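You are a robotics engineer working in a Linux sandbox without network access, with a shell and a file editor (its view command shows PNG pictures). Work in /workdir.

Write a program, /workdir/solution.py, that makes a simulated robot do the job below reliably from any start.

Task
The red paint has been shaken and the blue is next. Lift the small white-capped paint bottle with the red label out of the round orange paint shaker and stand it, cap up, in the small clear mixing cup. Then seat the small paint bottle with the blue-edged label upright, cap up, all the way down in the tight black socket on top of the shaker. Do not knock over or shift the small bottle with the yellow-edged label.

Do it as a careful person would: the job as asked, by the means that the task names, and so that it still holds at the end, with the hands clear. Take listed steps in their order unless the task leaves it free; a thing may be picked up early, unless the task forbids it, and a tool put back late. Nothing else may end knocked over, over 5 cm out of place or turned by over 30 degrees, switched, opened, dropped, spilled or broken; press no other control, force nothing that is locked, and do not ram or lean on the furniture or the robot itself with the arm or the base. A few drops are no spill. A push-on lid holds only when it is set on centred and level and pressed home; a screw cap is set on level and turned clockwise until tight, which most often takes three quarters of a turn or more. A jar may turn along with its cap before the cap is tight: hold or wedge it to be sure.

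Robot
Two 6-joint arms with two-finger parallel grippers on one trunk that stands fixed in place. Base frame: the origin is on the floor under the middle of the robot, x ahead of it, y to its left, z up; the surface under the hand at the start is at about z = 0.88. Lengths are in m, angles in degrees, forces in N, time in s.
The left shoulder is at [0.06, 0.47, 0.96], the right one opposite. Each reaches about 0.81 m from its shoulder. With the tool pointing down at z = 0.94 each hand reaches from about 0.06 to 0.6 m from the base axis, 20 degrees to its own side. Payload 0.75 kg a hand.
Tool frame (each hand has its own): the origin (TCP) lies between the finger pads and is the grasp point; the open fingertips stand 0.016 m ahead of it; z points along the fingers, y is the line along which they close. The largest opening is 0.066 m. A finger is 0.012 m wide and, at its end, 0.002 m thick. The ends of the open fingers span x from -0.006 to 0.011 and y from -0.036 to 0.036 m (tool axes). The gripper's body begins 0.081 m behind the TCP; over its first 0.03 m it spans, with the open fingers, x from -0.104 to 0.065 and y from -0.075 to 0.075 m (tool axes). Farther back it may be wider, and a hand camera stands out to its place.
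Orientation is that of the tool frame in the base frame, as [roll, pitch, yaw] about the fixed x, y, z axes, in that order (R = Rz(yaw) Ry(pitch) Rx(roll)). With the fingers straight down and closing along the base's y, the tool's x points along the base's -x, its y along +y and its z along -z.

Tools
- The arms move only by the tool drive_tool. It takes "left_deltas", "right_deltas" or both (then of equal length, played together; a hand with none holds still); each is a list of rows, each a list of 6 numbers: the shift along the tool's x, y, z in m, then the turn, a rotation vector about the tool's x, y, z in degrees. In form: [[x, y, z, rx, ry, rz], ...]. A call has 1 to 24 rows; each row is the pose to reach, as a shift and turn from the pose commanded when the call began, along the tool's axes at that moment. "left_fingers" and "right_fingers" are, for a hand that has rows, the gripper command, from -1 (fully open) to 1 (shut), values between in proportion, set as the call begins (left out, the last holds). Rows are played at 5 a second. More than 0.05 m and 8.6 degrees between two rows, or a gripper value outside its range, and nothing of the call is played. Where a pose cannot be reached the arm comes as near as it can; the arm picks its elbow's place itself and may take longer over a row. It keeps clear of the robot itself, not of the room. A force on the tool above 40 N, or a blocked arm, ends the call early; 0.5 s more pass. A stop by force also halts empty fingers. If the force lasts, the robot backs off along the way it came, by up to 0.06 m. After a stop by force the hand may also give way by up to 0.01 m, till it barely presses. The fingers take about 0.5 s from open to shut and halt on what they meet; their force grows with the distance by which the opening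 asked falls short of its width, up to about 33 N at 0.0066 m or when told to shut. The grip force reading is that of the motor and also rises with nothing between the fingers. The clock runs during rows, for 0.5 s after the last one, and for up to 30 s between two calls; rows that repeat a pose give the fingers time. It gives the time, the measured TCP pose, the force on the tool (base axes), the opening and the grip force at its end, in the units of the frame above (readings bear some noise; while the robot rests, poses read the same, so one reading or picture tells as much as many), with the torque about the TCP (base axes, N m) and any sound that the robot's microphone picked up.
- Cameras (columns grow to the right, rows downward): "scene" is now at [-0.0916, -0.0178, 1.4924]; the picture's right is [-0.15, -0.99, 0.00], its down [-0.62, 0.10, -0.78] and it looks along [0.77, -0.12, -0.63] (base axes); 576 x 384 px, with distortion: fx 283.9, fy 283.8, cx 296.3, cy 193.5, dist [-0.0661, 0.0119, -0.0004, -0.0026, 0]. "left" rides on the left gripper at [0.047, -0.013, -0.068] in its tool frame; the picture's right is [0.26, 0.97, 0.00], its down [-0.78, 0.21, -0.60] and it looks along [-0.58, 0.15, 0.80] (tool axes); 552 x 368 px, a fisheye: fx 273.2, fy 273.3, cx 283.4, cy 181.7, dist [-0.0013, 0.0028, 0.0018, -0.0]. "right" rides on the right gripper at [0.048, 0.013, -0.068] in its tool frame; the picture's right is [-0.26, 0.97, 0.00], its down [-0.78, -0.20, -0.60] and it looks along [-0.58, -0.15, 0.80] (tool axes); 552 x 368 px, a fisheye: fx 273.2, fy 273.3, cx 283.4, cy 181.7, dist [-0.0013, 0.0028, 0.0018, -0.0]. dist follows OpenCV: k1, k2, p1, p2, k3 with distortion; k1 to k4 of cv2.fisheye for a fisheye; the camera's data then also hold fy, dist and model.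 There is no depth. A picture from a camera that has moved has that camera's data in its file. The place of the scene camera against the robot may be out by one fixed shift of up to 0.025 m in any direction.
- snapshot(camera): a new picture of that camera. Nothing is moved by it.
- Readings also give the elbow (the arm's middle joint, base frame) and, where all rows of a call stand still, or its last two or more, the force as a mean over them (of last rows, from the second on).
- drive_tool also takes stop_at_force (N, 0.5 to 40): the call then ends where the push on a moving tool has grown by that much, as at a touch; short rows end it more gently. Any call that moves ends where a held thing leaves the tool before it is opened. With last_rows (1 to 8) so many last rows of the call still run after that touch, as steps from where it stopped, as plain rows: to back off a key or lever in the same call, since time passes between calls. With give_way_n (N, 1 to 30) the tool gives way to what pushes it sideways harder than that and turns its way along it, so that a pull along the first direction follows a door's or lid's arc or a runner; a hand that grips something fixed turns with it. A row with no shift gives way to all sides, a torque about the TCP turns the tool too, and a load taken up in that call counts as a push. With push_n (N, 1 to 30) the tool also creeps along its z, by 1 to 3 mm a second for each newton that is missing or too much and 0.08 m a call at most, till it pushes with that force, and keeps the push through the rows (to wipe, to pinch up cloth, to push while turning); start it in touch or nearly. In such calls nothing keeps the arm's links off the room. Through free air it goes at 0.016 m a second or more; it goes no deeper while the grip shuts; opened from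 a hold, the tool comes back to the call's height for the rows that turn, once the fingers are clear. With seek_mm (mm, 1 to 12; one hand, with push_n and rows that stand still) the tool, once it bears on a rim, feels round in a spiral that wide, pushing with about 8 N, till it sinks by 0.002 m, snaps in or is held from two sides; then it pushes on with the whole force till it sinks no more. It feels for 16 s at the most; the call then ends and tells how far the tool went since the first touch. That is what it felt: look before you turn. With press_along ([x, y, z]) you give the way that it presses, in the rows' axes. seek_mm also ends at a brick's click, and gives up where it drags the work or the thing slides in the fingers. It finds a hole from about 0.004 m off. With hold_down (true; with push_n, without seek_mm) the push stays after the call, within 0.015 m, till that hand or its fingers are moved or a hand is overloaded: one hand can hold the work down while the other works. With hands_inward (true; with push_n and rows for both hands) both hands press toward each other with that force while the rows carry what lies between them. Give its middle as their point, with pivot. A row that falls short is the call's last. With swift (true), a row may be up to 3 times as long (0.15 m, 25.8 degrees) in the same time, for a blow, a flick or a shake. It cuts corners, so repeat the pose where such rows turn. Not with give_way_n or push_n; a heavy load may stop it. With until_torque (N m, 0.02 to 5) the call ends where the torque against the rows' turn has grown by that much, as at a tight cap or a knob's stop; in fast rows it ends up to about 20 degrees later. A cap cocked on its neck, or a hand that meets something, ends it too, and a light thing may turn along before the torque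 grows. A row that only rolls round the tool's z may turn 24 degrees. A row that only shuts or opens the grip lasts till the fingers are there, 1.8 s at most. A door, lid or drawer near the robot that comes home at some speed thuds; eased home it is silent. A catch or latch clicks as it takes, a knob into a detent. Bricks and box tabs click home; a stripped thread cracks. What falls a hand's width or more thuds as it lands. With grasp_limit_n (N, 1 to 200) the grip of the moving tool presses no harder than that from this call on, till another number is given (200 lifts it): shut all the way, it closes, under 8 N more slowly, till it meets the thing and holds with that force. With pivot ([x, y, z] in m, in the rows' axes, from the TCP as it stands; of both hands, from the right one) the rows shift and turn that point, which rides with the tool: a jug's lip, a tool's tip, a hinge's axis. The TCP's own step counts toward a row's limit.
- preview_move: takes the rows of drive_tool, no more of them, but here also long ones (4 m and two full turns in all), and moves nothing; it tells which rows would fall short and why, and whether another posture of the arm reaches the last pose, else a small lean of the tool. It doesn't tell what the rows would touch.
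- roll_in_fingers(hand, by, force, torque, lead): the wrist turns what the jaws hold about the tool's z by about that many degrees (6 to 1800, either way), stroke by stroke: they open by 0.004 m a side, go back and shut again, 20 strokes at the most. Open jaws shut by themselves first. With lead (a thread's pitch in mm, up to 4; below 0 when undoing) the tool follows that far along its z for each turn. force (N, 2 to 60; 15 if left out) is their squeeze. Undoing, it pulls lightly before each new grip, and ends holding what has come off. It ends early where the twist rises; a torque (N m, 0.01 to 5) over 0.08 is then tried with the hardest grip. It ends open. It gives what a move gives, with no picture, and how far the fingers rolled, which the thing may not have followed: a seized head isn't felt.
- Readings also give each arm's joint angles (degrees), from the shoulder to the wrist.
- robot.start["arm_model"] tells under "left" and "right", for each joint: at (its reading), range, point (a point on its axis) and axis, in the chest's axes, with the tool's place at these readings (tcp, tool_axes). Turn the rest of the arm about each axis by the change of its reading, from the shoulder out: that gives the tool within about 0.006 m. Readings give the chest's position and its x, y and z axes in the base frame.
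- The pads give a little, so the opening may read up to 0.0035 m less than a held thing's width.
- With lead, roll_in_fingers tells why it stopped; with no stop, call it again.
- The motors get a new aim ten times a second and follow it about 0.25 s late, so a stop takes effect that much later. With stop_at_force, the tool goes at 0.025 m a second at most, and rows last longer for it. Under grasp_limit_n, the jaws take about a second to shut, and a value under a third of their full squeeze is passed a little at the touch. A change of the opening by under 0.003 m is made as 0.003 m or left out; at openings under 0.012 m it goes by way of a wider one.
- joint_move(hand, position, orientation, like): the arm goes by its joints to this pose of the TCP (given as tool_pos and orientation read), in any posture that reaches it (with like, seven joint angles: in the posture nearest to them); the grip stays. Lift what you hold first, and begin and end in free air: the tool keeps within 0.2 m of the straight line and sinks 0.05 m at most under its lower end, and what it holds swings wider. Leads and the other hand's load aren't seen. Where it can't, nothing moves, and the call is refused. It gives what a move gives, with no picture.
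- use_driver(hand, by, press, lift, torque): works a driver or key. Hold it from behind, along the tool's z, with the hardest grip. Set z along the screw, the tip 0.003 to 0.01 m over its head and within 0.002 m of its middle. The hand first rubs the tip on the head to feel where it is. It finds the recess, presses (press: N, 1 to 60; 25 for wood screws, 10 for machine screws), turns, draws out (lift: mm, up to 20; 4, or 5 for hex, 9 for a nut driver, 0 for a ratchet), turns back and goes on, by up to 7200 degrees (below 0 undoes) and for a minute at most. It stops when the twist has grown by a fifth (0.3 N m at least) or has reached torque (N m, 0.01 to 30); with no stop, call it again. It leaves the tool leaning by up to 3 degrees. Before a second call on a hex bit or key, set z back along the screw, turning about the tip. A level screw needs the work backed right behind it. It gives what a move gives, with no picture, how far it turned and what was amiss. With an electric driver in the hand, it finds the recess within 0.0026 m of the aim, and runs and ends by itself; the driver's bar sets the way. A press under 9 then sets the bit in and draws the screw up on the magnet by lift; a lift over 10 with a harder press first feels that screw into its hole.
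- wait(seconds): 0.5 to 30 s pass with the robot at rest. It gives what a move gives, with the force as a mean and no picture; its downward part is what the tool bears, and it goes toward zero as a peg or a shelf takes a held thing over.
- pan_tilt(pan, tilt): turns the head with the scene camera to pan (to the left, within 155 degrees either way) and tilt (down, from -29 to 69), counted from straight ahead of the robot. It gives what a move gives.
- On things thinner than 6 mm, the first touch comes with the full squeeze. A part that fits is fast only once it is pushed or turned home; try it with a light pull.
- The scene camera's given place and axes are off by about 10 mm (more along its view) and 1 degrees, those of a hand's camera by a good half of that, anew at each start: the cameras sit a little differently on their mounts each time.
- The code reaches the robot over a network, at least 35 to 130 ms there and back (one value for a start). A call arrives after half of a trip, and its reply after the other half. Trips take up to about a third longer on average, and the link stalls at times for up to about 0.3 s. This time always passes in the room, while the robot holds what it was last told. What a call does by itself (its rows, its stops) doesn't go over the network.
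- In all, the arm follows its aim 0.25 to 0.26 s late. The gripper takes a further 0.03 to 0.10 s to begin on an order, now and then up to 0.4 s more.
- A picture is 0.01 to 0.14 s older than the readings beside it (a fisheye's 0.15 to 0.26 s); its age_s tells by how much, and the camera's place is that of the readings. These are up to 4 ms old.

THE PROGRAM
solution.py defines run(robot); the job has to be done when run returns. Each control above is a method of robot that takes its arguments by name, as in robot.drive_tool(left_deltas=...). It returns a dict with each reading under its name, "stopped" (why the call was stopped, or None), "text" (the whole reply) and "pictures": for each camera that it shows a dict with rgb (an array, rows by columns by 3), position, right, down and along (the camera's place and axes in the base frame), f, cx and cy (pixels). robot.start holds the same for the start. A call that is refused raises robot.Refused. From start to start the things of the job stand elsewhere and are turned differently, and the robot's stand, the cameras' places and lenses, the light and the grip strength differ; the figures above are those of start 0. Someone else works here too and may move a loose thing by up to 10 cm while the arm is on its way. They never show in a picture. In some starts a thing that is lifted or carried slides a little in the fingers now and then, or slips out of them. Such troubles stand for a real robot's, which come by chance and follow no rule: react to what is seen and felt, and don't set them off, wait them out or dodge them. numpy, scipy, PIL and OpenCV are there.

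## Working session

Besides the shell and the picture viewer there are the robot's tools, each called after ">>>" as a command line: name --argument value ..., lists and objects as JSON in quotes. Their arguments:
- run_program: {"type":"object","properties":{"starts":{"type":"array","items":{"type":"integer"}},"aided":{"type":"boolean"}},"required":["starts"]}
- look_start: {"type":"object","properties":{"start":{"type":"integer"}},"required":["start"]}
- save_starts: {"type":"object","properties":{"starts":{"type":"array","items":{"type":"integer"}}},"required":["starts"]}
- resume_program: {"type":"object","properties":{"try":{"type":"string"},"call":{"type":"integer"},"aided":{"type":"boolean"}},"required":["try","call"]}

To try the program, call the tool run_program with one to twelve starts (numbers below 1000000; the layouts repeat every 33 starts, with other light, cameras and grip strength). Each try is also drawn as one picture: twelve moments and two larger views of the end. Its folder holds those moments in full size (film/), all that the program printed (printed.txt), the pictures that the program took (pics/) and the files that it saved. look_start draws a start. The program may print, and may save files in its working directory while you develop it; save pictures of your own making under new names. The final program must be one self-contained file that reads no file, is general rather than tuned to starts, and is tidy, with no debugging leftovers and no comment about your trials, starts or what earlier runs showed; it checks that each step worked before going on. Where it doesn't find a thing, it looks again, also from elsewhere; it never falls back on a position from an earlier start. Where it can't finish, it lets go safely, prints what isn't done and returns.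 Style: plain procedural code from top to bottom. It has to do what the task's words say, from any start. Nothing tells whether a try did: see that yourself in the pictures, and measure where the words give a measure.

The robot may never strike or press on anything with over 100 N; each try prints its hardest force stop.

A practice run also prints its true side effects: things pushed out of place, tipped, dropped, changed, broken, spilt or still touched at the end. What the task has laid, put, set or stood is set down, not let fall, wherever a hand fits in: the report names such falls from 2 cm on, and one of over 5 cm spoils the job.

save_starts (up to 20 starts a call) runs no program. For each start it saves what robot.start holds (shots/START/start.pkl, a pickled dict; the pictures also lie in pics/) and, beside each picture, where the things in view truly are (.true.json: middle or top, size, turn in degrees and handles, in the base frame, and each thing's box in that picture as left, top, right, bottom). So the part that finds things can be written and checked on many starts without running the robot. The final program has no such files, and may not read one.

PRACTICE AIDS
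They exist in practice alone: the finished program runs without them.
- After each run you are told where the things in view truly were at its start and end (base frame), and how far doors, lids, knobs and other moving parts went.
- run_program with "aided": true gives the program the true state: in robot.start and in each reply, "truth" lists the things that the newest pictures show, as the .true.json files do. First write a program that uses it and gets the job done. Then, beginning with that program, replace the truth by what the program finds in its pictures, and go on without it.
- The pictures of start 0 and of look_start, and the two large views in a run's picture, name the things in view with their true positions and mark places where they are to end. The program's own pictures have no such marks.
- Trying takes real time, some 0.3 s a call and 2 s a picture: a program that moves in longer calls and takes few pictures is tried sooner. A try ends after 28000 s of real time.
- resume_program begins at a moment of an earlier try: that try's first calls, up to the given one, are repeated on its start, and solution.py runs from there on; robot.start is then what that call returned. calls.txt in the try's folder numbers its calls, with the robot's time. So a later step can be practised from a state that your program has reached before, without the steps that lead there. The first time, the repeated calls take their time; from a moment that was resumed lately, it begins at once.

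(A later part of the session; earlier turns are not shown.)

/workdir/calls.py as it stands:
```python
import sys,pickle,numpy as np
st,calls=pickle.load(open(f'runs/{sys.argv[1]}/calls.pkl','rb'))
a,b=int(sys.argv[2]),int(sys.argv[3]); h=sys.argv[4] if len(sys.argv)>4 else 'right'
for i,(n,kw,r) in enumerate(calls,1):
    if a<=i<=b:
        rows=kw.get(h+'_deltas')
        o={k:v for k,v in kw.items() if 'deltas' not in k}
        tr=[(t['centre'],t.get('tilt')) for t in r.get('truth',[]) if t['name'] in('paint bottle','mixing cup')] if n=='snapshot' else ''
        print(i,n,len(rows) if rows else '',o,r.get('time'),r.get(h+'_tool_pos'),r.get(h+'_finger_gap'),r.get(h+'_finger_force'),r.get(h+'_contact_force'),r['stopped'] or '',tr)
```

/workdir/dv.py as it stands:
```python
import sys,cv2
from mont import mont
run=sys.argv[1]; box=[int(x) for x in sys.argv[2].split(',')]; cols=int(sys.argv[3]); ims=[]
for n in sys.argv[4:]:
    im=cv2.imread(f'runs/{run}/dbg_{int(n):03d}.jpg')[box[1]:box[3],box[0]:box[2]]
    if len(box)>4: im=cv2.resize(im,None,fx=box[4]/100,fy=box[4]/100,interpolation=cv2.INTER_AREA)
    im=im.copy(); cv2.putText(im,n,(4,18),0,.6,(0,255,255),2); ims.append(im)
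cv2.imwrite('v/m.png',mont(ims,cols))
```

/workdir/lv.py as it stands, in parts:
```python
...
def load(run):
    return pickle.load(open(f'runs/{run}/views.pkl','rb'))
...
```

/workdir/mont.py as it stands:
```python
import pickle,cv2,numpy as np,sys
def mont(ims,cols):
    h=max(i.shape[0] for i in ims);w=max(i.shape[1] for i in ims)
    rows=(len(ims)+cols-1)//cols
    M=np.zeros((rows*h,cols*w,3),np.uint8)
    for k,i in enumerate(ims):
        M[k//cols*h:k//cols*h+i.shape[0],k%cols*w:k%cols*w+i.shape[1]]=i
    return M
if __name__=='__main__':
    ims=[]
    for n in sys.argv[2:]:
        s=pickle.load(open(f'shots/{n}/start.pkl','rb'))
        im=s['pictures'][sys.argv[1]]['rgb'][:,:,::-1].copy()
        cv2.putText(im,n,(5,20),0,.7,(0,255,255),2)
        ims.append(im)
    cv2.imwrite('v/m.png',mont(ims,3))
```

```bash
cd /workdir && cat src/e_plan.py
```

```text
# ---------------------------------------------------------------- planning

APPROACH_GAP = 0.042
MARGIN = 0.026              # room kept round the hand and its bottle
LIFT = 0.038
# Where a bottle can be left: the floor, the heights over it at which the hand stops to look,
# and how far the floor gives under a press.
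SITES = {'cup': SimpleNamespace(floor=CUP_FLOOR, stages=(0.074, 0.05, 0.02), give=0.0),
         'shaker': SimpleNamespace(floor=SEAT, stages=(0.037, 0.014), give=0.003),
         'spot': SimpleNamespace(floor=BENCH, stages=(0.03, 0.01), give=0.0)}
# Balls (x, y, z, radius) round a finger, with y counted outward from its pad, and round the hand.
FINGER_BALLS = np.array([(2, 2, 12, 5), (1, 5, 0, 9), (0, 9, -18, 15), (0, 14, -40, 22), (0, 16, -65, 26)]) / 1000
HAND_BALLS = np.array([(0, 50, -100, 32), (0, -50, -100, 32), (0, 0, -110, 40), (45, 0, -85, 26),
                       (-50, 0, -98, 30), (-82, 0, -98, 26), (0, 0, -150, 50), (0, 0, -200, 50)]) / 1000


def clearance(w, arm, p, R, gap=None, ignore=()):
    """How near the hand comes to the bench and the things; with no gap given, as it is now, bottle and all."""
    finger = FINGER_BALLS + [0, (gap or arm.gap) / 2, 0, 0]
    balls = [finger, finger * [1, -1, 1, 1], HAND_BALLS]
    if arm.held and not gap:
        balls += [np.r_[arm.held.foot + z * arm.held.axis, 0.014][None] for z in (0.012, 0.026, 0.04)]
    balls = np.vstack(balls)
    centres, radii = balls[:, :3] @ R.T + p, balls[:, 3]
    least = (centres[:, 2] - radii).min() - BENCH
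    for shape, foot, axis in solids_but(w, *ignore):
        levels = np.linspace(0, shape.profile[-1, 0], 25)
        height = (centres - foot) @ axis
        aside = np.linalg.norm(centres - foot - height[:, None] * axis, axis=1)
        apart = np.hypot(np.maximum(aside[:, None] - np.interp(levels, *shape.profile.T), 0), height[:, None] - levels)
        least = min(least, (apart.min(1) - radii).min())
    if w.bench:
        links = np.linspace(arm.shoulder, p - HAND * R[:, 2], 12)
        least = min(least, (on_map(w.bench.room, centres) - radii).min(), on_map(w.bench.room, links).min() - 0.055)
    return least


def joint_path(arm, stops):
    """The tool's poses on the way through some postures, each joint turning evenly."""
    poses = []
    for a, b in zip(stops, stops[1:]):
        count = int(np.linalg.norm((b - a) * [0.5, 0.5, 0.4, 0.25, 0.25, 0.2]) / 0.027) + 1
        poses += [forward(arm, q)[:2] for q in np.linspace(a, b, count + 1)[1:]]
    return poses


def travel(w, arm, p, R):
    """Goes to a pose by the shortest way that keeps clear, if need be raised or drawn back."""
    start = tool_pose(w, arm)
    first, last = (clearance(w, arm, *pose) - 0.002 for pose in (start, (p, R)))
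    ways = [(0.0, [])]
    for back in (0, 0.04, 0.08, 0.13):
        for rise in (0, 0.02, 0.04, 0.07, 0.11):
            shift = np.array([-back, 0, rise])
            a, b = start[0] + shift, p + shift
            for places in ([(a, start[1])], [(b, R)], [(a, start[1]), (b, R)]) if back or rise else ():
                corners = [start[0]] + [place for place, _ in places] + [p]
                ways.append((np.linalg.norm(np.diff(corners, axis=0), axis=1).sum(), places))
    best, least = None, 0.018
    for _, places in sorted(ways, key=lambda way: way[0]):
        stops = [true_joints(w, arm)] + [posture(arm, *pose) for pose in places + [(p, R)]]
        if all(q is not None for q in stops):
            poses, lack = joint_path(arm, stops), 0.0
            for place, rotation in poses:
                wanted = min(MARGIN, first + 0.3 * np.linalg.norm(place - start[0]), last + 0.3 * np.linalg.norm(place - p))
                room = clearance(w, arm, place, rotation)
                lack = max(lack, wanted - room + (room < min(0.002, first, last)))
                if lack > least:
                    break
            if lack < least:
                best, least = poses, lack
            if lack == 0:
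                break
    if best is None:
        raise Trouble('no free way for the %s arm' % arm.hand)
    note('travel', arm.hand, p.round(3), 'lack %.3f' % least, len(best))  # DEBUG
    go(w, arm, best[:-1] + [(p, R)])


def go(w, arm, poses, touching=False):
    """Follows poses and makes sure that nothing was hit and that a held bottle is still there."""
    stopped = follow(w, arm, poses, touching)
    if arm.held is not None and arm.gap < 0.008:
        raise Trouble('the bottle slipped out of the fingers')
    if stopped:
        raise Trouble('the arm was stopped: %s' % stopped)


def go_straight(w, arm, p, R, step=0.02, touching=False):
    go(w, arm, between(tool_pose(w, arm), (p, R), step), touching)


def hand_pose(grip, foot, heading, axis=UP):
    """The tool's pose that puts a bottle held with this grip on a foot, along an axis."""
    R = tool_rotation(heading, np.arcsin(-grip.axis[2]))
    for a, b in ((R @ grip.axis, UP), (UP, axis)):
        R = turn(unit(np.cross(a, b)) * angle_between(a, b)) @ R
    return foot - R @ grip.foot, R


def grip_at(pitch, lying=False):
    """The grip on a cap with the tool pitched against the bottle; of a lying one, nearer the fingertips."""
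    axis = UP @ tool_rotation(0, pitch)
    point = np.array([0.002, 0.0, 0.006 * lying])
    return SimpleNamespace(foot=point - (0.0585 + 0.011 * np.sin(pitch)) * axis, axis=axis)


def best_heading(w, arm, grip, foot, rise, ignore, axis=UP):
    """The cheapest heading to take or leave a bottle at a foot and lift it by rise: (cost, heading)."""
    best = np.inf, None
    ahead = heading_to(arm, foot) if axis[2] > 0.5 else np.arctan2(axis[1], axis[0])
    for swing in np.radians([0, -10, 10, -20, 20, -30, 30, -45, 45, -60, 60]):
        p, R = hand_pose(grip, foot, ahead + swing, axis)
        places = [p, p + rise * UP, p - 0.035 * R[:, 2], p - 0.07 * R[:, 2]]
        if (swing / 0.7) ** 2 < best[0] and all(posture(arm, place, R) is not None for place in places):
            room = min(clearance(w, arm, place, R, APPROACH_GAP, ignore) for place in places)
            cost = 6 * max(0, 1 - room / MARGIN) ** 2 + (swing / 0.7) ** 2
            if room > 0.002 and cost < best[0]:
                best = cost, ahead + swing
    return best


def site_foot(w, site):
    """Where the foot of a bottle is to stand: in the cup, in the shaker, or on a free spot."""
    return np.r_[(w.spot if site == 'spot' else place_of(w, site))[:2], SITES[site].floor]


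def plan_transfer(w, arm, name, foot, axis, site):
    """How an arm best takes a bottle from a pose to a site: (cost, grip, heading to take it from)."""
    best, lying = (np.inf, None, None), axis[2] < 0.5
    for pitch in np.radians(np.arange(40, 14, -5) if lying else np.arange(70, 29, -2.5)):
        grip, cost = grip_at(pitch, lying), ((pitch - np.radians(62)) / 0.3) ** 2
        if cost < best[0]:
            cost += best_heading(w, arm, grip, site_foot(w, site), SITES[site].stages[0], (name, site))[0]
        if cost < best[0]:
            here, heading = best_heading(w, arm, grip, foot, LIFT, (name,), axis)
            if cost + here < best[0]:
                best = cost + here, grip, heading
    say('plan', arm.hand, name, site, 'cost %.1f' % best[0], best[1] and (float(np.degrees(np.arcsin(-best[1].axis[2])).round()), float(np.degrees(best[2] - heading_to(arm, foot)).round())))  # DEBUG
    return best


def free_spots(w, near, *ignore):
    """Bare places on the bench, clear of the things and the edge, those nearest to a point first."""
    spots = np.stack(np.meshgrid(CELLS[::2], CELLS[::2], [BENCH]), -1).reshape(-1, 3)
    spots = spots[(on_map(cv2.blur(w.bench.bare, (7, 7)), spots) > 0.85) & (on_map(w.bench.room, spots) > 0.1)]
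    spots = spots[spots[:, 0] > w.bench.front + 0.05]
    for shape, foot, axis in solids_but(w, *ignore):
        for point in (foot, foot + 0.07 * axis):
            spots = spots[np.linalg.norm((spots - point)[:, :2], axis=1) > shape.profile[:, 1].max() + 0.045]
    return sorted(spots, key=lambda spot: flat_distance(spot, near))[:120]


def viewpoint(w, arm, point, distance, swing=0.0, pitch=70):
    """A free pose from which the hand's camera has a point in the open part of its picture, or None."""
    for more in (0, 0.03, 0.06, 0.10, 0.15):
        for steepness in range(pitch, 34, -7):
            R = tool_rotation(heading_to(arm, point) + swing, np.radians(steepness))
            p = point + R @ [0.3 * (distance + more) - 0.027, 0, -distance - more]
            if posture(arm, p, R) is not None and clearance(w, arm, p, R, OPEN) > 0.035:
                return p, R
    return None


def park(w, arm):
    """Draws an empty hand back to its own side, pointing down."""
    side = np.sign(arm.shoulder[1])
    p, R = tool_pose(w, arm)[0], tool_rotation(0, np.pi / 2)
    if side * p[1] < 0.36:
        travel(w, arm, np.array([0.22, side * max(side * p[1], 0.12), 1.14]), R)
    if not 0.36 <= side * p[1] < 0.5 or p[2] < 1.1 or p[0] > 0.25:
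        travel(w, arm, np.array([0.22, side * 0.41, 1.14]), R)
```

```bash
cd /workdir && cat src/f_task.py src/z_debug.py
```

```text
# ---------------------------------------------------------------- finding things

WORK_AREA = np.array([0.45, 0.0, BENCH])
LYING = [np.array([np.cos(a), np.sin(a), 0.0]) for a in np.linspace(0, 2 * np.pi, 32, endpoint=False)]
LEANING = [UP] + [unit(UP + lean * aside) for lean in (0.14, 0.3) for aside in LYING[::4]]


def title(name):
    return name if name in ('cup', 'shaker') else name + ' bottle'


def is_vacant(w, shape, point):
    """Whether no known thing is in the way of a shape with its middle at a point."""
    return all(flat_distance(point, foot + 0.035 * axis) > 0.8 * (shape.profile[0, 1] + other.profile[0, 1])
               for other, foot, axis in solids_but(w))


def survey(w):
    """Finds the shaker and the things round it with the head's camera, then with the right hand's."""
    for arm in w.arms.values():
        park(w, arm)
    w.things, w.bench = {}, None
    for pan, tilt in ((0, 42), (-20, 48), (20, 48), (0, 30)):
        view = scene_view(w, pan, tilt)
        shakers = [foot for score, foot, _ in search(view, SHAKER, WORK_AREA, 0.45, count=1) if score > 0.5]
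        if shakers:
            break
    else:
        raise Trouble('the shaker is nowhere to be seen')
    put(w, 'shaker', SHAKER, shakers[0], 0.025)
    put(w, 'red', BOTTLE, np.r_[shakers[0][:2], SEAT], 0.003)
    for kind, shape, least, count in (('can', CAN, 0.42, 7), ('cup', CUP, 0.5, 1), ('bottle', BOTTLE, 0.6, 3)):
        solids = solids_but(w)
        for score, foot, _ in search(view, shape, shakers[0], 0.32, solids=solids, count=count):
            seen = fit(view, shape, foot, UP, solids, (0.01, 0.02))
            note('survey', kind, round(score, 2), seen and round(seen.quality, 2), (foot - shakers[0]).round(3))  # DEBUG
            if score > least and seen and seen.quality > 0.64 and is_vacant(w, shape, foot):
                put(w, kind if count == 1 else '%s %d' % (kind, len(w.x)), shape, foot, 0.008)
    get_bearings(w, w.arms['right'])
    view.p = view.p + place_of(w, 'shaker') - shakers[0]
    map_bench(w, view)


def get_bearings(w, arm):
    """Clears the other arm away, and calibrates this one on the things if that is still to do."""
    for other in w.arms.values():
        if other is not arm:
            park(w, other)
    middle = np.mean([place_of(w, name) for name in w.things if not name.startswith('can')], axis=0)
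    for distance, swing, pitch in ((0.22, 0.0, 77), (0.2, -0.4, 56), (0.2, 0.35, 63), (0.28, 0, 70)):
        if arm.looks < 2:
            look_at(w, arm, middle + 0.03 * UP, distance, swing, pitch, 'shaker')
    if not arm.looks:
        raise Trouble('the %s camera does not show the shaker' % arm.hand)


def look_at(w, arm, point, distance, swing=0.0, pitch=63, wanted=None):
    """Takes an empty hand's camera to a view of a point; None if there is no room for that."""
    pose = viewpoint(w, arm, point, distance, swing, pitch)
    if pose is None:
        return None
    travel(w, arm, *pose)
    return look(w, arm, wanted)


def inspect(w, arm, name, swing=0.0, distance=0.14):
    """Looks at a thing from close by; gives the names of the things found."""
    view = look_at(w, arm, place_of(w, name) + 0.035 * w.things[name].axis, distance, swing, wanted=name)
    return view.found if view else set()


def confirm(w, arm, name):
    """Looks for a thing at its last place and among the unnamed bottles; drops what isn't there."""
    for key in [name] + [key for key in w.things if key.startswith('bottle') and name not in ('cup', 'shaker')]:
        found = set()
        for swing, distance in ((0.0, 0.14), (-0.55, 0.11), (0.55, 0.11)):
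            found |= inspect(w, arm, key, swing, distance) if key in w.things else set()
            if name in found:
                return True
        if key not in found and key != 'shaker':
            w.things.pop(key, None)
    return False


def candidates(w, view, shape, centre, radius):
    """Poses (score, foot, axis) on the bench at which a picture may show a cup or bottle that isn't known."""
    solids, centre = solids_but(w, 'cup'), np.r_[centre[:2], BENCH]
    found = search(view, shape, centre, radius, solids=solids, count=6)
    if shape is BOTTLE:
        found += search(view, shape, centre + 0.013 * UP, radius, LYING, solids, count=8)
    return [(score, foot, axis) for score, foot, axis in sorted(found, key=lambda candidate: -candidate[0])
            if score > 0.4 and foot[0] > w.bench.front - 0.02 and on_map(w.bench.room, foot + 0.035 * axis) > 0
            and is_vacant(w, shape, foot + 0.035 * axis)]


def discover(w, view, shape, centre, radius):
    """Enters the cup or the bottles that a hand's picture shows round a point: standing, lying or leaning."""
    found = candidates(w, view, shape, centre, radius)
    for site in view.found & {'cup', 'shaker'} if shape is BOTTLE else ():
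        found += search(view, shape, site_foot(w, site), 0.01, LEANING, solids_but(w), 1)
    for score, foot, axis in found:
        key = 'cup' if shape is CUP else 'bottle %d' % len(w.x)
        note('discover', key, round(score, 2), foot.round(3), axis.round(2))  # DEBUG
        if key not in w.things:
            put(w, key, shape, foot, 0.003, None if foot[2] == BENCH else axis)
            if not locate(w, view, key):
                del w.things[key]


def places_to_search(w, arm, shape):
    """Points and distances from which to look for a lost thing: where the head sees one, then all round."""
    shaker, tried = place_of(w, 'shaker'), []
    for pan, tilt in ((0, 45), (-25, 55), (25, 55)):
        park(w, arm)
        for score, foot, axis in candidates(w, scene_view(w, pan, tilt), shape, shaker, 0.45)[:4]:
            note('candidate', round(score, 2), foot.round(3), axis.round(2))  # DEBUG
            if score > 0.5 and all(flat_distance(foot, place) > 0.04 for place in tried):
                tried.append(foot)
                yield foot + 0.035 * axis, 0.16
        if not pan:
            yield from [(place_of(w, site) + 0.05 * UP, 0.16) for site in ('cup', 'shaker') if site in w.things]
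    for shift in ((-0.1, 0.1, 0), (-0.1, -0.1, 0), (0.06, 0.07, 0), (0.06, -0.1, 0), (-0.1, 0.25, 0)):
        yield shaker + shift, 0.24


def find(w, arm, name):
    """Makes sure where a thing is: at its last place, or wherever the head or the hand sees it."""
    get_bearings(w, arm)
    if confirm(w, arm, name):
        return
    if name == 'shaker':
        return survey(w)
    shape = CUP if name == 'cup' else BOTTLE
    for point, distance in places_to_search(w, arm, shape):
        view = look_at(w, arm, point, distance, pitch=77)
        if view:
            discover(w, view, shape, point, 0.6 * distance)
            if confirm(w, arm, name):
                return
    raise Trouble('the %s is nowhere to be seen' % title(name))


# ---------------------------------------------------------------- handling a bottle

def check_grip(w, arm, view):
    """Measures how the held bottle sits in the fingers, as it may have slid or swung."""
    p, R = tool_pose(w, arm)
    held = arm.held
    solids = [solid for solid in solids_but(w) if solid[0] is SHAKER and held_foot(w, arm)[2] < SEAT + 0.007]

    def refine(foot, axis):
        return fit(view, BOTTLE, foot, axis, solids, (0.004, 0.06), (6, 4, 3, 2, 2))

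    fits = [refine(p + R @ held.foot, R @ held.axis)]
    if fits[0] is None or fits[0].quality < 0.8:
        slides = np.stack(np.meshgrid(np.arange(-18, 18, 0.6), np.arange(-10, 10, 0.6)), -1).reshape(-1, 2) / 1000
        guesses = []
        for swing in np.arange(-0.48, 0.5, 0.06):
            axis = R @ turn([0, swing, 0]) @ held.axis
            foot, shifts = p + R @ [0.002, 0, 0] - 0.075 * axis, slides @ [axis, np.cross(axis, R[:, 1])]
            scores = match_scores(view, BOTTLE, foot, axis, shifts, solids)
            guesses.append((scores.max(), foot + shifts[scores.argmax()], axis))
        fits += [refine(foot, axis) for _, foot, axis in sorted(guesses, key=lambda guess: -guess[0])[:4]]
    merits = [seen.quality + 0.05 * (i == 0) if seen else 0 for i, seen in enumerate(fits)]
    if max(merits) < 0.6:
        say('grip not seen', merits)  # DEBUG
        return False
    best = fits[np.argmax(merits)]
    say('held', ((best.foot - p) @ R * 1e3).round(1), 'd', (((best.foot - p) @ R - held.foot) * 1e3).round(1), np.degrees(np.arcsin([-(best.axis @ R)[2], (best.axis @ R)[1]])).round(1), 'q', np.round(merits, 2), 'world', best.foot.round(4), np.degrees(best.axis[:2]).round(1), debug_tilt(best.foot))  # DEBUG
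    held.foot, held.axis = (best.foot - p) @ R, best.axis @ R
    return True


def held_foot(w, arm):
    return held_solids(w, arm)[0][1]


def look_holding(w, arm, wanted=None):
    """Looks at the things and at the bottle in the fingers."""
    for _ in range(2):
        view = look(w, arm, wanted)
        if arm.gap < 0.008:
            raise Trouble('the bottle slipped out of the fingers')
        if check_grip(w, arm, view):
            return view
    raise Trouble('the %s does not show in the fingers' % title(arm.held.name))


def pick(w, arm, name, grip, heading):
    """Takes a bottle by its cap, looking at it on the way, and lifts it a little."""
    planned = place_of(w, name)

    def goal(short=0.0):
        p, R = hand_pose(grip, place_of(w, name), heading, w.things[name].axis)
        return p - short * R[:, 2], R

    for short in (0.07, 0.035, 0.0):
        if short == 0.07:
            travel(w, arm, *goal(short))
            set_fingers(w, arm, APPROACH_GAP)
        else:
            go_straight(w, arm, *goal(short), 0.012)
        found = look(w, arm, name).found
        if name not in found and short or flat_distance(place_of(w, name), planned) > 0.015:
            raise Trouble('the %s is not where it was' % title(name))
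    miss = settle(w, arm, *goal())
    p, R = tool_pose(w, arm)
    set_fingers(w, arm, 0.024)
    set_fingers(w, arm, 0.0)
    say('pick', name, 'miss', (miss * 1e3).round(1), 'gap', arm.gap, 'shifted', ((tool_pose(w, arm)[0] - p) * 1e3).round(1))  # DEBUG
    if not 0.011 < arm.gap < 0.021:
        raise Trouble('the fingers missed the cap of the %s' % title(name))
    arm.held = SimpleNamespace(name=name, foot=(place_of(w, name) - p) @ R, axis=w.things[name].axis @ R)
    del w.things[name]
    w.set_down.discard(name)
    p, R = tool_pose(w, arm)
    go_straight(w, arm, p + LIFT * UP, R, 0.008, touching=True)


def lookouts(w, arm, view, site, heading):
    """Free poses from which the cup or the shaker shows beside the held bottle, the best first."""
    shape, foot = w.things[site].shape, site_foot(w, site)
    ahead, aside = np.array([[np.cos(heading), np.sin(heading), 0], [-np.sin(heading), np.cos(heading), 0]])
    trial, rated = SimpleNamespace(**vars(view)), []
    for rise in (SITES[site].stages[0], 0.055, 0.03):
        for back in (0.03, 0.06, 0.09, 0.12):
            for side in (0.045, 0.0, -0.045):
                p, R = hand_pose(arm.held, foot + rise * UP - back * ahead + side * aside, heading)
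                if posture(arm, p, R) is not None:
                    trial.p, trial.R = p + R @ arm.mount[0], R @ arm.mount[1]
                    bottle = BOTTLE, p + R @ arm.held.foot, UP
                    share = share_in_sight(trial, shape, place_of(w, site), UP, solids_but(w, site) + [bottle])
                    room = clearance(w, arm, p, R)
                    if room > 0.012:
                        rated.append((min(share, 0.85) + 30 * min(room, MARGIN) - 2 * back - overhang(w, bottle[1]), p, R))
    return [(p, R) for _, p, R in sorted(rated, key=lambda entry: -entry[0])]


def overhang(w, foot):
    """A penalty for holding a bottle over another one, or near the bench's edge."""
    others = [flat_distance(foot, place) for shape, place, _ in solids_but(w) if shape is BOTTLE]
    return 5 * max(0.0, w.bench.front + 0.06 - foot[0]) + 10 * max(0.0, 0.05 - min(others, default=1.0))


def heading_at(w, arm, site):
    heading = best_heading(w, arm, arm.held, site_foot(w, site), SITES[site].stages[0], (site,))[1]
    if heading is None:
        raise Trouble('the %s arm does not reach the %s with this grip' % (arm.hand, site))
    return heading


def sight(w, arm, site):
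    """Carries the held bottle near to the cup or the shaker, to see whether that is still there."""
    view = look_holding(w, arm)
    for attempt in range(4):
        planned, poses = place_of(w, site), lookouts(w, arm, view, site, heading_at(w, arm, site))
        if poses:
            travel(w, arm, *poses[min(3 * attempt, len(poses) - 1)])
            view = look_holding(w, arm, site)
            if site in view.found:
                if flat_distance(place_of(w, site), planned) < 0.015:
                    return
                continue
        head = scene_view(w)
        solids = solids_but(w, site) + held_solids(w, arm)
        for score, foot, _ in search(head, w.things[site].shape, planned, 0.15, solids=solids, count=1):
            say('head', site, round(score, 2), ((foot - planned) * 1e3).round())  # DEBUG
            if score > 0.65 and flat_distance(foot, planned) > 0.02:
                put(w, site, w.things[site].shape, foot, 0.015)
    raise Trouble('the %s does not show beside the bottle' % site)


def lower(w, arm, site):
    """Brings the held bottle over a site and lowers it stage by stage, correcting its aim at each."""
    heading, planned = heading_at(w, arm, site), site_foot(w, site)

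    def pose(height):
        return hand_pose(arm.held, site_foot(w, site) + height * UP, heading)

    travel(w, arm, *pose(SITES[site].stages[0]))
    for height in SITES[site].stages:
        if height != SITES[site].stages[0]:
            go_straight(w, arm, *pose(height), 0.008)
        view = look_holding(w, arm)
        if flat_distance(site_foot(w, site), planned) > 0.008:
            raise Trouble('the %s has been moved' % site)
        miss = settle(w, arm, *pose(height), arm.held.foot, 0.0008 if site == 'shaker' else 0.002)
        say('stage', site, height, 'miss', (miss * 1e3).round(1), site in view.found)  # DEBUG
    if site != 'spot' and site not in view.found:
        if share_in_sight(view, w.things[site].shape, place_of(w, site), UP, blockers(w, arm, site)) > 0.25:
            raise Trouble('the %s does not show under the bottle' % site)
    go_straight(w, arm, *pose(0.005), 0.005)
    for depth in np.arange(-0.001, SITES[site].give + 0.0125, 0.002):
        go_straight(w, arm, *pose(-depth), 0.006, touching=True)
        above = held_foot(w, arm)[2] - SITES[site].floor
        say('down', round(depth, 3), ((held_foot(w, arm) - site_foot(w, site)) * 1e3).round(1), w.robot.calls[-1][2][arm.hand + '_contact_force'])  # DEBUG
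        if above + depth > 0.003 and depth > SITES[site].give:
            break
    look_holding(w, arm)
    if held_foot(w, arm)[2] > SITES[site].floor + 0.005:
        raise Trouble('the %s does not go right down' % title(arm.held.name))


def let_go(w, arm, site):
    """Opens the fingers round the standing bottle and backs away."""
    name, (_, foot, axis) = arm.held.name, held_solids(w, arm)[0]
    put(w, name, BOTTLE, np.r_[foot[:2], SITES[site].floor], 0.003, None if site == 'spot' else axis)
    arm.held = None
    w.set_down.add(name)
    relax(w, arm)
    set_fingers(w, arm, 0.024)
    back_off(w, arm)


def back_off(w, arm):
    """Draws an empty hand back along its fingers and opens it."""
    set_fingers(w, arm, 0.036)
    p, R = tool_pose(w, arm)
    if clearance(w, arm, p, R, OPEN) < MARGIN:
        move(w, arm, p - 0.06 * R[:, 2], R, 0.012)
    set_fingers(w, arm, OPEN)


def put_aside(w, arm):
    """Stands the held bottle on the nearest free spot of the bench."""
    for w.spot in free_spots(w, held_foot(w, arm)):
        if best_heading(w, arm, arm.held, w.spot, LIFT, ())[0] < 3:
            lower(w, arm, 'spot')
            return let_go(w, arm, 'spot')
    raise Trouble('no free spot for the %s' % title(arm.held.name))


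# ---------------------------------------------------------------- the job

JOBS = (('red', 'cup'), ('blue', 'shaker'))


def choose_way(w, name, site):
    """Which arm takes a bottle where, and how: to its site, or first to a spot from which an arm gets there."""
    foot, axis = place_of(w, name), w.things[name].axis
    ways = [(*plan_transfer(w, arm, name, foot, axis, site), arm, site) for arm in w.arms.values()]
    best = min(ways, key=lambda way: way[0] + 2 * (way[3].hand == 'left'))
    if best[0] < 8 and axis[2] > 0.5:
        return best[1:]
    for w.spot in free_spots(w, foot if axis[2] < 0.5 else (foot + site_foot(w, site)) / 2, name)[:60:3]:
        if min(plan_transfer(w, arm, name, w.spot, UP, site)[0] for arm in w.arms.values()) < 5:
            for arm in w.arms.values():
                cost, grip, heading = plan_transfer(w, arm, name, foot, axis, 'spot')
                if cost < (5 if axis[2] > 0.5 else 20):
                    return grip, heading, arm, 'spot'
    if best[1] is None:
        raise Trouble('no arm can take the %s to the %s' % (title(name), site))
    return best[1:]


def transfer(w, name, site):
    """Takes a bottle to its site, or a step of the way there."""
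    arm = next((arm for arm in w.arms.values() if arm.held), None)
    if arm is None:
        find(w, w.arms['right'], site)
        find(w, w.arms['right'], name)
        grip, heading, arm, site = choose_way(w, name, site)
        get_bearings(w, arm)
        pick(w, arm, name, grip, heading)
    if site == 'spot':
        look_holding(w, arm)
    else:
        sight(w, arm, site)
    lower(w, arm, site)
    let_go(w, arm, site)


def is_placed(w, name, site):
    """Looks from two sides whether a bottle that was set down stands upright, right down in its site."""
    if name not in w.set_down or name not in w.things or w.things[name].z < SITES[site].floor - 0.02:
        return False
    if site not in w.things or flat_distance(place_of(w, name), place_of(w, site)) > 0.025:
        return False
    arm = min(w.arms.values(), key=lambda arm: flat_distance(tool_pose(w, arm)[0], place_of(w, name)))
    feet, axes = [], []
    for swing in (0.4, -0.4, 0.0):
        if len(feet) < 2 and {name, site} <= inspect(w, arm, name, swing, 0.11):
            feet.append(place_of(w, name) - site_foot(w, site))
            axes.append(w.things[name].axis)
            say('verify', name, (feet[-1] * 1e3).round(1), np.degrees(axes[-1][:2]).round(1), debug_tilt(place_of(w, name)))  # DEBUG
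    if not feet:
        return False
    off, tilt = np.mean(feet, axis=0), np.degrees(angle_between(np.mean(axes, axis=0), UP))
    if site == 'cup':
        return np.hypot(off[0], off[1]) < 0.013 and tilt < 7
    return np.hypot(off[0], off[1]) < 0.005 and off[2] < 0.003 and tilt < 3.5


def recover(w, give_up):
    """Brings the hands back to a safe state after a step went wrong; a held bottle stays held at first."""
    for arm in w.arms.values():
        relax(w, arm)
        if arm.held and arm.gap < 0.008:
            arm.held = None
            w.robot.wait(seconds=2)
        if arm.held:
            p, R = tool_pose(w, arm)
            if clearance(w, arm, p, R) < 0.02:
                go_straight(w, arm, p + (0.075 if held_foot(w, arm)[2] < BENCH + 0.06 else 0.035) * UP, R, 0.01)
            if give_up:
                put_aside(w, arm)
        elif arm.gap < OPEN - 0.004:
            back_off(w, arm)


def run(robot):
    w = make_world(robot)
    for arm in w.arms.values():
        command_present_pose(w, arm, robot.start)
    left_to_do, setbacks, failed = list(JOBS), 0, 0
    while left_to_do and setbacks < 12:
        try:
            if failed:
                recover(w, give_up=failed > 1)
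            if w.bench is None:
                survey(w)
            if is_placed(w, *left_to_do[0]):
                left_to_do.pop(0)
            else:
                setbacks += 1
                transfer(w, *left_to_do[0])
            failed = 0
        except Trouble as trouble:
            say('TROUBLE', trouble)  # DEBUG
            print('Setback:', trouble)
            setbacks, failed = setbacks + 1, failed + 1
    try:
        recover(w, give_up=True)
        for arm in w.arms.values():
            park(w, arm)
    except Trouble as trouble:
        print('Setback:', trouble)
    for name, site in left_to_do:
        print('Not done: the %s is not in the %s.' % (title(name), site))
import pickle, time
LOG = []
def note(*a):
    LOG.append(' '.join(str(x) for x in a))
def say(*a):
    note('##', *a)
NV = [0]
TRUTH = [None]
def truth(w, *names):
    return [(t['name'][6:], t['centre'], t.get('tilt', t.get('now'))) for t in (TRUTH[0] or []) if t['name'] in names]
def debug_view(w, view, found):
    NV[0] += 1
    im = cv2.resize(view.lens['rgb'][:, :, ::-1], None, fx=2, fy=2, interpolation=cv2.INTER_CUBIC)
    for shape, foot, axis in solids_but(w) + (held_solids(w, view.arm) if hasattr(view, 'arm') else []):
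        uv = project(view, outline(view, shape, foot, axis, 3)[0])
        for u in uv[in_sight(view, uv)]:
            cv2.circle(im, tuple((((u + .5) * 2 - .5) * 16).astype(int).tolist()), 12, (0, 255, 0), -1, cv2.LINE_AA, 4)
    cv2.putText(im, '%d %s' % (NV[0], ','.join(found)), (10, 720), 0, .9, (0, 255, 255), 2)
    cv2.imwrite('dbg_%03d.jpg' % NV[0], im)
    note('VIEW', NV[0], found, 'off', np.degrees(w.x[view.arm.offsets]).round(1) if hasattr(view, 'arm') else '')
SAVED = []
def debug_save(w, view):
    import copy
    SAVED.append(dict(pic=view.lens, hand=view.arm.hand, truth=TRUTH[0], w=copy.deepcopy(dict(x=w.x, P=w.P, arms={h: {k: v for k, v in vars(a).items() if k != 'held'} | dict(held=a.held and vars(a.held)) for h, a in w.arms.items()},
        things={n: dict(vars(t), shape=[k for k in ('BOTTLE', 'SHAKER', 'CUP', 'CAN') if globals()[k] is t.shape][0]) for n, t in w.things.items()}))))
class Spy:
    def __init__(self, robot):
        self.r = robot; self.start = robot.start; self.Refused = robot.Refused; self.calls = []
    def __getattr__(self, n):
        def f(**kw):
            r = getattr(self.r, n)(**kw)
            self.calls.append((n, kw, r))
            if 'truth' in r: TRUTH[0] = r['truth']
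            extra = [l for l in r['text'].split('\n') if not l.startswith(('time', 'left', 'right', 'chest', 'head', 'taken'))]
            if extra or r['stopped']: say('CALL', len(self.calls), n, r.get('time'), r['stopped'], [e[:200] for e in extra])
            return r
        return f
_run = run
def run(robot):
    spy = Spy(robot)
    np.set_printoptions(suppress=True, linewidth=200)
    try:
        _run(spy)
    finally:
        open('notes.txt', 'w').write('\n'.join(LOG))
        pickle.dump(SAVED, open('views.pkl', 'wb'))
        pickle.dump((robot.start, spy.calls), open('calls.pkl', 'wb'))
def debug_tilt(foot):
    b = [t for t in (TRUTH[0] or []) if t['name'] == 'paint bottle']
    if not b: return ''
    t = min(b, key=lambda t: np.linalg.norm(np.array(t['centre']) - foot - [0, 0, .037]))
    return 'TRUE %s tilt %s' % (t['centre'], t['tilt'])

def debug_map(w, rgb):
    im = rgb[:, :, ::-1].copy()
    im[w.bench.room == 0] = im[w.bench.room == 0] * .5 + np.array([0, 0, 127])
    im[(w.bench.room > 0) & (w.bench.bare == 0)] //= 2
    cv2.imwrite('map.png', cv2.resize(im.transpose(1, 0, 2)[::-1, ::-1][:100], None, fx=3, fy=3, interpolation=cv2.INTER_NEAREST))
    say('front', round(place_of(w, 'shaker')[0] - w.bench.front, 3), {n: (place_of(w, n) - place_of(w, 'shaker'))[:2].round(3).tolist() for n in w.things})
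```

```bash
cd /workdir && cat s.sh n.sh mk.sh; ls runs | tail -20; python3 calls.py 009_start6 26 42; ./n.sh 009_start6 | head -30
```

```text
#!/bin/bash
# s.sh RUN : short story of a run
python3 - "$@" <<'P'
import sys,re,numpy as np
for run in sys.argv[1:]:
    print('=====',run); view=0
    for l in open(f'runs/{run}/notes.txt').read().replace('np.float64','').split('\n'):
        if l.startswith('VIEW'): view=int(l.split()[1])
        if not l.startswith('## '): continue
        l=re.sub(r'\s+',' ',l[3:]).replace('[ ','[').replace(' ]',']')
        if l.startswith(('down','front','stage')) or 'cost inf' in l or l.startswith('CALL') and " None ['stops so far" in l: continue
        if l.startswith('held'):
            d=np.array(re.search(r' d \[(.*?)\]',l).group(1).split(),float)
            if np.linalg.norm(d)<3.5: continue
            l=re.sub(r'q \[.*?\] ','',l)
        if l.startswith('verify'):
            v=[np.array(x.split(),float) for x in re.findall(r'\[(.*?)\]',l)[:2]]
            if np.abs(v[0]).max()<3.5 and np.abs(v[1]).max()<2 and l.endswith((' 0',' 1')): l='ok '+l.split()[1]
        print(view,l[:190])
P
#!/bin/bash
# n.sh RUN : the marked notes of a run
grep '^##' runs/$1/notes.txt | grep -v '^## CALL.*None \[.stops so far' | sed 's/^## //; s/np.float64//g' | cut -c1-${2:-200}
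cd /workdir; cat src/{a_head,b_vision,c_arm,d_estimate,e_plan,f_task,z_debug}.py > solution.py; python3 -c "exec(open('solution.py').read())"
003_start0
004_start0
004_start3
005_start0
006_start0
006_start3
007_start0
007_start3
008_start0
008_start3
009_start1
009_start2
009_start4
009_start6
009_start7
009_start8
26 drive_tool 2 {} 53.5 [0.5166, -0.1114, 1.0498] 0.042 0.0 [-16.0, -11.7, -9.5]  
27 snapshot  {'camera': 'right'} None None None None None  [([0.53, -0.1, 0.988], 0), ([0.415, -0.1, 0.917], 0), ([0.415, -0.16, 0.917], 0), ([0.408, -0.016, 0.905], 0)]
28 drive_tool 4 {} 55.6 [0.5319, -0.1002, 1.0224] 0.042 0.0 [-20.5, -15.4, -7.1]  
29 drive_tool 2 {} 56.7 [0.5321, -0.1, 1.0225] 0.042 0.0 [0.9, 0.8, 1.9]  
30 snapshot  {'camera': 'right'} None None None None None  [([0.53, -0.1, 0.988], 0), ([0.415, -0.1, 0.917], 0), ([0.415, -0.16, 0.917], 0), ([0.408, -0.016, 0.905], 0)]
31 drive_tool 2 {} 58.5 [0.5318, -0.0996, 1.0227] 0.042 0.1 [4.9, 4.4, 1.3]  
32 drive_tool 2 {} 59.6 [0.5322, -0.0987, 1.0212] 0.042 0.1 [16.7, 13.0, 6.1]  
33 drive_tool 2 {} 60.7 [0.5323, -0.0995, 1.0205] 0.042 0.0 [13.3, 10.3, 0.8]  
34 drive_tool 2 {} 61.8 [0.5313, -0.1005, 1.0198] 0.042 0.0 [2.6, 0.2, -4.6]  
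35 drive_tool 2 {} 62.8 [0.5319, -0.0995, 1.0221] 0.042 0.1 [16.2, 12.1, 4.6]  
36 drive_tool 2 {} 63.9 [0.5321, -0.1001, 1.02] 0.042 0.1 [22.9, 17.4, 6.0]  
37 drive_tool 2 {'right_fingers': 0.2727272727272727} 65.8 [0.5322, -0.1004, 1.0192] 0.0239 30.7 [13.9, 9.6, 7.4] stopped in row 2 (right hand): the held thing left the tool; the commanded pose is now the measured one 
38 joint_move  {'hand': 'right', 'position': [0.5322, -0.1004, 1.0192], 'orientation': [174.3, 27.9, -149.4], 'like': [37.2, 30.9, 0.0, 57.6, 2.9, 63.3, 4.5]} 66.7 [0.5321, -0.1005, 1.0178] 0.0239 31.2 [-2.1, -0.6, 4.3]  
39 drive_tool 2 {'right_fingers': 1.0} 67.7 [0.5323, -0.0997, 1.0182] 0.0083 31.9 [10.3, 8.0, 6.8]  
40 drive_tool 2 {} 68.8 [0.5322, -0.0997, 1.0182] 0.0083 32.0 [3.0, 2.2, 1.4]  
41 drive_tool 2 {'right_fingers': -0.09090909090909083} 69.8 [0.5321, -0.0995, 1.0182] 0.0363 0.1 [4.5, 3.7, 2.1]  
42 drive_tool 6 {} 71.7 [0.5095, -0.1158, 1.0666] 0.0363 0.0 [5.2, 4.2, -5.4]  
front 0.189 {'can 26': [0.008, 0.334], 'shaker': [0.0, 0.0], 'can 22': [-0.025, 0.251], 'red': [-0.0, -0.0], 'can 24': [-0.027, 0.161], 'cup': [-0.123, 0.084], 'bottle 30': [-0.115, -0.061], 'bottle 3
plan right red cup cost 0.0 (63.0, 0.0)
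plan left red cup cost inf None
CALL 37 drive_tool 65.8 stopped in row 2 (right hand): the held thing left the tool; the commanded pose is now the measured one ['stopped in row 2 (right hand): the held thing left the tool; the comma
pick red miss [-0.7  0.2  3.9] gap 0.0083 shifted [ 0.2  0.4 -1.8]
TROUBLE the fingers missed the cap of the red bottle
plan right red cup cost 0.0 (63.0, 0.0)
plan left red cup cost inf None
pick red miss [ 0.  -0.2  0.8] gap 0.0157 shifted [-0.8  0.4  0.6]
held [32.9 -1.4 60.2] d [-0.1 -1.3  0.2] [62.7  1.5] q [0.92] world [ 0.5282 -0.1017  0.9879] [-0.4  1.2] TRUE [0.529, -0.099, 1.025] tilt 1
held [32.3 -1.3 60.2] d [-0.6  0.1  0.1] [63.8  1.4] q [0.91] world [ 0.3515 -0.0114  0.9591] [-0.4 -1. ] TRUE [0.353, -0.011, 0.995] tilt 1
held [32.3 -1.3 60.1] d [-0.   0.1 -0.1] [63.8  1.4] q [0.91] world [ 0.4047 -0.0176  0.9564] [0.3 0.1] TRUE [0.408, -0.016, 0.993] tilt 1
stage cup 0.074 miss [1.6 0.7 1.6] True
held [32.3 -1.3 60.1] d [-0.  0. -0.] [63.9  1.3] q [0.96] world [ 0.4048 -0.0179  0.9337] [0.4 0.2] TRUE [0.408, -0.016, 0.97] tilt 1
stage cup 0.05 miss [1.5 1.1 0.3] True
held [33.5 -1.2 60.2] d [1.2 0.  0. ] [61.7  1.3] q [0.75 0.78 0.7  0.79 0.7 ] world [ 0.406  -0.0182  0.9025] [1.4 2. ] TRUE [0.409, -0.016, 0.939] tilt 2
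stage cup 0.02 miss [ 0.4 -1.1  0.5] True
down -0.001 [0.2 0.4 0.5] [9.8, 11.0, 4.3]
down 0.001 [0.4 1.6 0.4] [-1.1, -0.1, 4.1]
down 0.003 [ 0.6  0.9 -0.3] [5.6, 6.1, 8.9]
down 0.005 [ 0.8  1.2 -0.3] [1.6, 1.8, 10.8]
held [33.9 -1.  60. ] d [ 0.4  0.3 -0.2] [61.1  0.9] q [0.81 0.76 0.75 0.76 0.69] world [ 0.4066 -0.0156  0.884 ] [ 0.3 -0.1] TRUE [0.408, -0.015, 0.921] tilt 1
verify red [ 1.   3.3 -1. ] [0.3 0.1] TRUE [0.409, -0.014, 0.921] tilt 0
verify red [0.2 1.8 0.7] [0.2 0. ] TRUE [0.409, -0.014, 0.921] tilt 0
plan right blue shaker cost 0.5 (68.0, 20.0)
plan left blue shaker cost inf None
pick blue miss [-0.5 -0.   0. ] gap 0.0157 shifted [ 0.2 -0.3  0. ]
held [29.   0.5 63.4] d [ 0.5 -0.   0.1] [66.3 -0.7] q [0.76 0.71 0.7  0.73 0.43] world [ 0.4161 -0.1023  0.915 ] [0.4 1.4] TRUE [0.418, -0.101, 0.952] tilt 0
held [29.   0.6 63.4] d [-0.   0.1  0. ] [66.5 -0.9] q [0.78 0.73 0.76 0.74 0.72] world [ 0.5104 -0.1739  0.9807] [-0.1 -0. ] TRUE [0.512, -0.172, 1.018] tilt 1
held [28.1  0.2 63.3] d [-0.9 -0.4 -0.1] [67.9 -0.3] q [0.82 0.76 0.76 0.76 0.69] world [ 0.5299 -0.1003  0.9894] [-1.6 -0.6] TRUE [0.53, -0.099, 1.026] tilt 1
```

```bash
cd /workdir && ./s.sh 009_start{2,4}; cat lv.py; cat calls.py
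```

```text
===== 009_start2
4 plan right red cup cost 2.4 (38.0, 0.0)
7 pick red miss [-0.3 0.3 0.7] gap 0.0143 shifted [0.2 -0. 0.4]
8 TROUBLE the right arm does not reach the cup with this grip
9 TROUBLE the right arm does not reach the cup with this grip
14 plan right red cup cost 2.8 (38.0, -10.0)
17 pick red miss [-0.5 0.1 -1.1] gap 0.0146 shifted [0.1 -0. 0.2]
18 held [66.8 0.3 53.3] d [11.8 0.2 13.3] [42.9 -0.] world [0.6033 -0.2001 0.897] [-4.7 -1.4] TRUE [0.587, -0.191, 0.934] tilt 5
18 TROUBLE the right arm does not reach the cup with this grip
23 plan right red cup cost 2.8 (38.0, -10.0)
26 pick red miss [-0.5 -0.3 -0.8] gap 0.0136 shifted [1. -0.4 1.9]
27 held [58.5 1. 37.7] d [3.7 1.2 -2.] [36. -1.1] world [0.6015 -0.202 0.9188] [0.9 0.7] TRUE [0.589, -0.192, 0.956] tilt 1
28 TROUBLE the right arm does not reach the cup with this grip
33 plan right red cup cost 2.5 (38.0, 0.0)
33 plan left red cup cost 0.0 (63.0, 0.0)
38 pick red miss [0.1 0.1 0.6] gap 0.0156 shifted [-0.2 0.4 -0.1]
39 held [33.1 -0.1 64.4] d [0.1 -0.3 4.3] [64.1 -0.1] world [0.4094 0.0501 0.902] [-0.1 -0.1] TRUE [0.403, 0.049, 0.939] tilt 1
45 ok red
46 ok red
48 plan right blue shaker cost 0.5 (65.0, 20.0)
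51 pick blue miss [-0.6 -0.1 0.2] gap 0.0156 shifted [-0.1 -0. -0.]
53 held [34.5 -0.2 74.8] d [3.2 -1.2 13.5] [68.2 0.] world [0.4967 -0.1893 0.9685] [-2.5 -0.1] TRUE [0.487, -0.19, 1.005] tilt 2
53 TROUBLE the right arm does not reach the shaker with this grip
54 TROUBLE the right arm does not reach the shaker with this grip
===== 009_start4
4 plan right red cup cost 0.1 (58.0, 0.0)
7 pick red miss [-0.1 1.3 -0.1] gap 0.0158 shifted [0.4 0. 0.5]
8 held [44.7 0.9 71.1] d [7. -0.4 13.3] [59.4 -0.7] world [0.5332 -0.0966 0.9724] [-1.1 -1.1] TRUE [0.532, -0.1, 1.01] tilt 1
8 TROUBLE the right arm does not reach the cup with this grip
9 TROUBLE the right arm does not reach the cup with this grip
14 plan right red cup cost 0.1 (58.0, 0.0)
17 pick red miss [-0.1 0.3 0.3] gap 0.0156 shifted [0.3 1. 1.3]
24 ok red
25 ok red
27 plan right blue shaker cost 0.4 (68.0, 20.0)
30 pick blue miss [-0. -0.5 -0.2] gap 0.0158 shifted [0.4 -0.5 1.5]
31 TROUBLE the right arm does not reach the shaker with this grip
32 TROUBLE the right arm does not reach the shaker with this grip
37 plan right blue shaker cost 0.8 (68.0, 30.0)
40 pick blue miss [0.3 -0.3 -0.1] gap 0.0158 shifted [0.1 0.3 0.2]
41 TROUBLE the right arm does not reach the shaker with this grip
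46 plan right blue shaker cost 0.8 (68.0, 30.0)
49 pick blue miss [0.5 0. -0.] gap 0.0156 shifted [-0.9 0.7 0.4]
50 held [34.5 -0.4 78.6] d [6.5 -0.1 15.1] [67.8 0.2] world [0.4014 -0.0955 0.8997] [-0. -0.3] TRUE [0.402, -0.098, 0.937] tilt 0
50 TROUBLE the right arm does not reach the shaker with this grip
import pickle,sys,copy,numpy as np,cv2
exec(open('solution.py').read())
np.set_printoptions(suppress=True,linewidth=200)
def load(run):
    return pickle.load(open(f'runs/{run}/views.pkl','rb'))
def restore(rec):
    s=copy.deepcopy(rec['w'])
    w=SimpleNamespace(x=s['x'],P=s['P'],arms={},things={},spot=None,bench=None,set_down=set())
    for h,a in s['arms'].items():
        a['held']=a['held'] and SimpleNamespace(**a['held']); w.arms[h]=SimpleNamespace(**a)
    for n,t in s['things'].items():
        t['shape']=globals()[t['shape']]; w.things[n]=SimpleNamespace(**t)
    arm=w.arms[rec['hand']]
    view=make_view(rec['pic']); view.arm=arm; view.found=set(); view.p,view.R=camera_pose(arm,w.x); mask_fingers(w,arm,view)
    return w,view
import sys,pickle,numpy as np
st,calls=pickle.load(open(f'runs/{sys.argv[1]}/calls.pkl','rb'))
a,b=int(sys.argv[2]),int(sys.argv[3]); h=sys.argv[4] if len(sys.argv)>4 else 'right'
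for i,(n,kw,r) in enumerate(calls,1):
    if a<=i<=b:
        rows=kw.get(h+'_deltas')
        o={k:v for k,v in kw.items() if 'deltas' not in k}
        tr=[(t['centre'],t.get('tilt')) for t in r.get('truth',[]) if t['name'] in('paint bottle','mixing cup')] if n=='snapshot' else ''
        print(i,n,len(rows) if rows else '',o,r.get('time'),r.get(h+'_tool_pos'),r.get(h+'_finger_gap'),r.get(h+'_finger_force'),r.get(h+'_contact_force'),r['stopped'] or '',tr)
```

```bash
cd /workdir && python3 - <<'P'
import pickle,numpy as np
st,calls=pickle.load(open('runs/009_start6/calls.pkl','rb'))
for i in (30,36,37,39,40):
    n,kw,r=calls[i-1]
    print(i,n,{k:(np.round(v,4).tolist() if 'deltas' in k else v) for k,v in kw.items()}); print('\n'.join(l for l in r['text'].split('\n') if not l.startswith(('left','chest','head'))))
P
ls runs/009_start6 runs/009_start6/film; python3 dv.py 009_start6 200,150,900,650,70 2 6 7 9 12
```

```text
30 snapshot {'camera': 'right'}
taken
36 drive_tool {'right_deltas': [[0.0021, -0.0015, 0.002, 0.3668, 0.1368, -0.144], [0.0021, -0.0015, 0.002, 0.3668, 0.1368, -0.144]]}
time: 63.9
right_tool_pos: [0.5321, -0.1001, 1.02]
right_orientation: [174.2, 27.9, -149.5]
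right_contact_force: [22.9, 17.4, 6.0]
right_moment: [-0.18, 0.43, 0.04]
right_finger_gap: 0.042
right_finger_force: 0.1
right_joint angles: [37.2, 30.9, 0.0, 57.4, 2.9, 63.4, 4.5]
right_elbow: [0.2229, -0.346, 1.1868]
right joints allow a turn about the tool's z of: [170.0, -180.0]
37 drive_tool {'right_deltas': [[0.0043, -0.0003, 0.0104, -0.1036, 1.1014, 0.2881], [0.0043, -0.0003, 0.0104, -0.1036, 1.1014, 0.2881]], 'right_fingers': 0.2727272727272727}
time: 65.8
right_tool_pos: [0.5322, -0.1004, 1.0192]
right_orientation: [174.3, 27.9, -149.4]
right_contact_force: [13.9, 9.6, 7.4]
right_moment: [-0.18, 0.4, -0.02]
right_finger_gap: 0.0239
right_finger_force: 30.7
right_joint angles: [37.2, 30.9, 0.0, 57.6, 2.9, 63.3, 4.5]
right_elbow: [0.2229, -0.346, 1.1868]
right joints allow a turn about the tool's z of: [170.0, -180.0]
stopped in row 2 (right hand): the held thing left the tool; the commanded pose is now the measured one
39 drive_tool {'right_deltas': [[-0.0068, 0.0018, -0.0135, -0.0735, -1.6535, -0.1709], [-0.0068, 0.0018, -0.0135, -0.0735, -1.6535, -0.1709]], 'right_fingers': 1.0}
time: 67.7
right_tool_pos: [0.5323, -0.0997, 1.0182]
right_orientation: [174.4, 27.9, -149.3]
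right_contact_force: [10.3, 8.0, 6.8]
right_moment: [-0.22, 0.46, 0.05]
right_finger_gap: 0.0083
right_finger_force: 31.9
right_joint angles: [37.3, 31.0, 0.0, 57.7, 2.8, 63.1, 4.5]
right_elbow: [0.2242, -0.3462, 1.1869]
right joints allow a turn about the tool's z of: [170.0, -180.0]
40 drive_tool {'right_deltas': [[-0.0007, 0.0006, -0.0, -0.1006, -0.0994, -0.0094], [-0.0007, 0.0006, -0.0, -0.1006, -0.0994, -0.0094]]}
time: 68.8
right_tool_pos: [0.5322, -0.0997, 1.0182]
right_orientation: [174.4, 28.0, -149.4]
right_contact_force: [3.0, 2.2, 1.4]
right_moment: [0.0, 0.12, -0.02]
right_finger_gap: 0.0083
right_finger_force: 32.0
right_joint angles: [37.3, 31.0, 0.0, 57.7, 2.8, 63.1, 4.6]
right_elbow: [0.223, -0.3459, 1.1869]
right joints allow a turn about the tool's z of: [170.0, -180.0]
runs/009_start6:
calls.pkl
calls.txt
dbg_001.jpg
dbg_002.jpg
dbg_003.jpg
dbg_004.jpg
dbg_005.jpg
dbg_006.jpg
dbg_007.jpg
dbg_008.jpg
dbg_009.jpg
dbg_010.jpg
dbg_011.jpg
dbg_012.jpg
dbg_013.jpg
dbg_014.jpg
dbg_015.jpg
dbg_016.jpg
dbg_017.jpg
dbg_018.jpg
dbg_019.jpg
dbg_020.jpg
dbg_021.jpg
dbg_022.jpg
dbg_023.jpg
dbg_024.jpg
dbg_025.jpg
dbg_026.jpg
dbg_027.jpg
dbg_028.jpg
dbg_029.jpg
dbg_030.jpg
dbg_031.jpg
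dbg_032.jpg
film
film.png
map.png
notes.txt
pics
printed.txt
solution.py
views.pkl

runs/009_start6/film:
00_0s.png
01_14s.png
02_39s.png
03_56s.png
04_72s.png
05_88s.png
06_99s.png
07_121s.png
08_145s.png
09_175s.png
10_207s.png
11_240s.png
```

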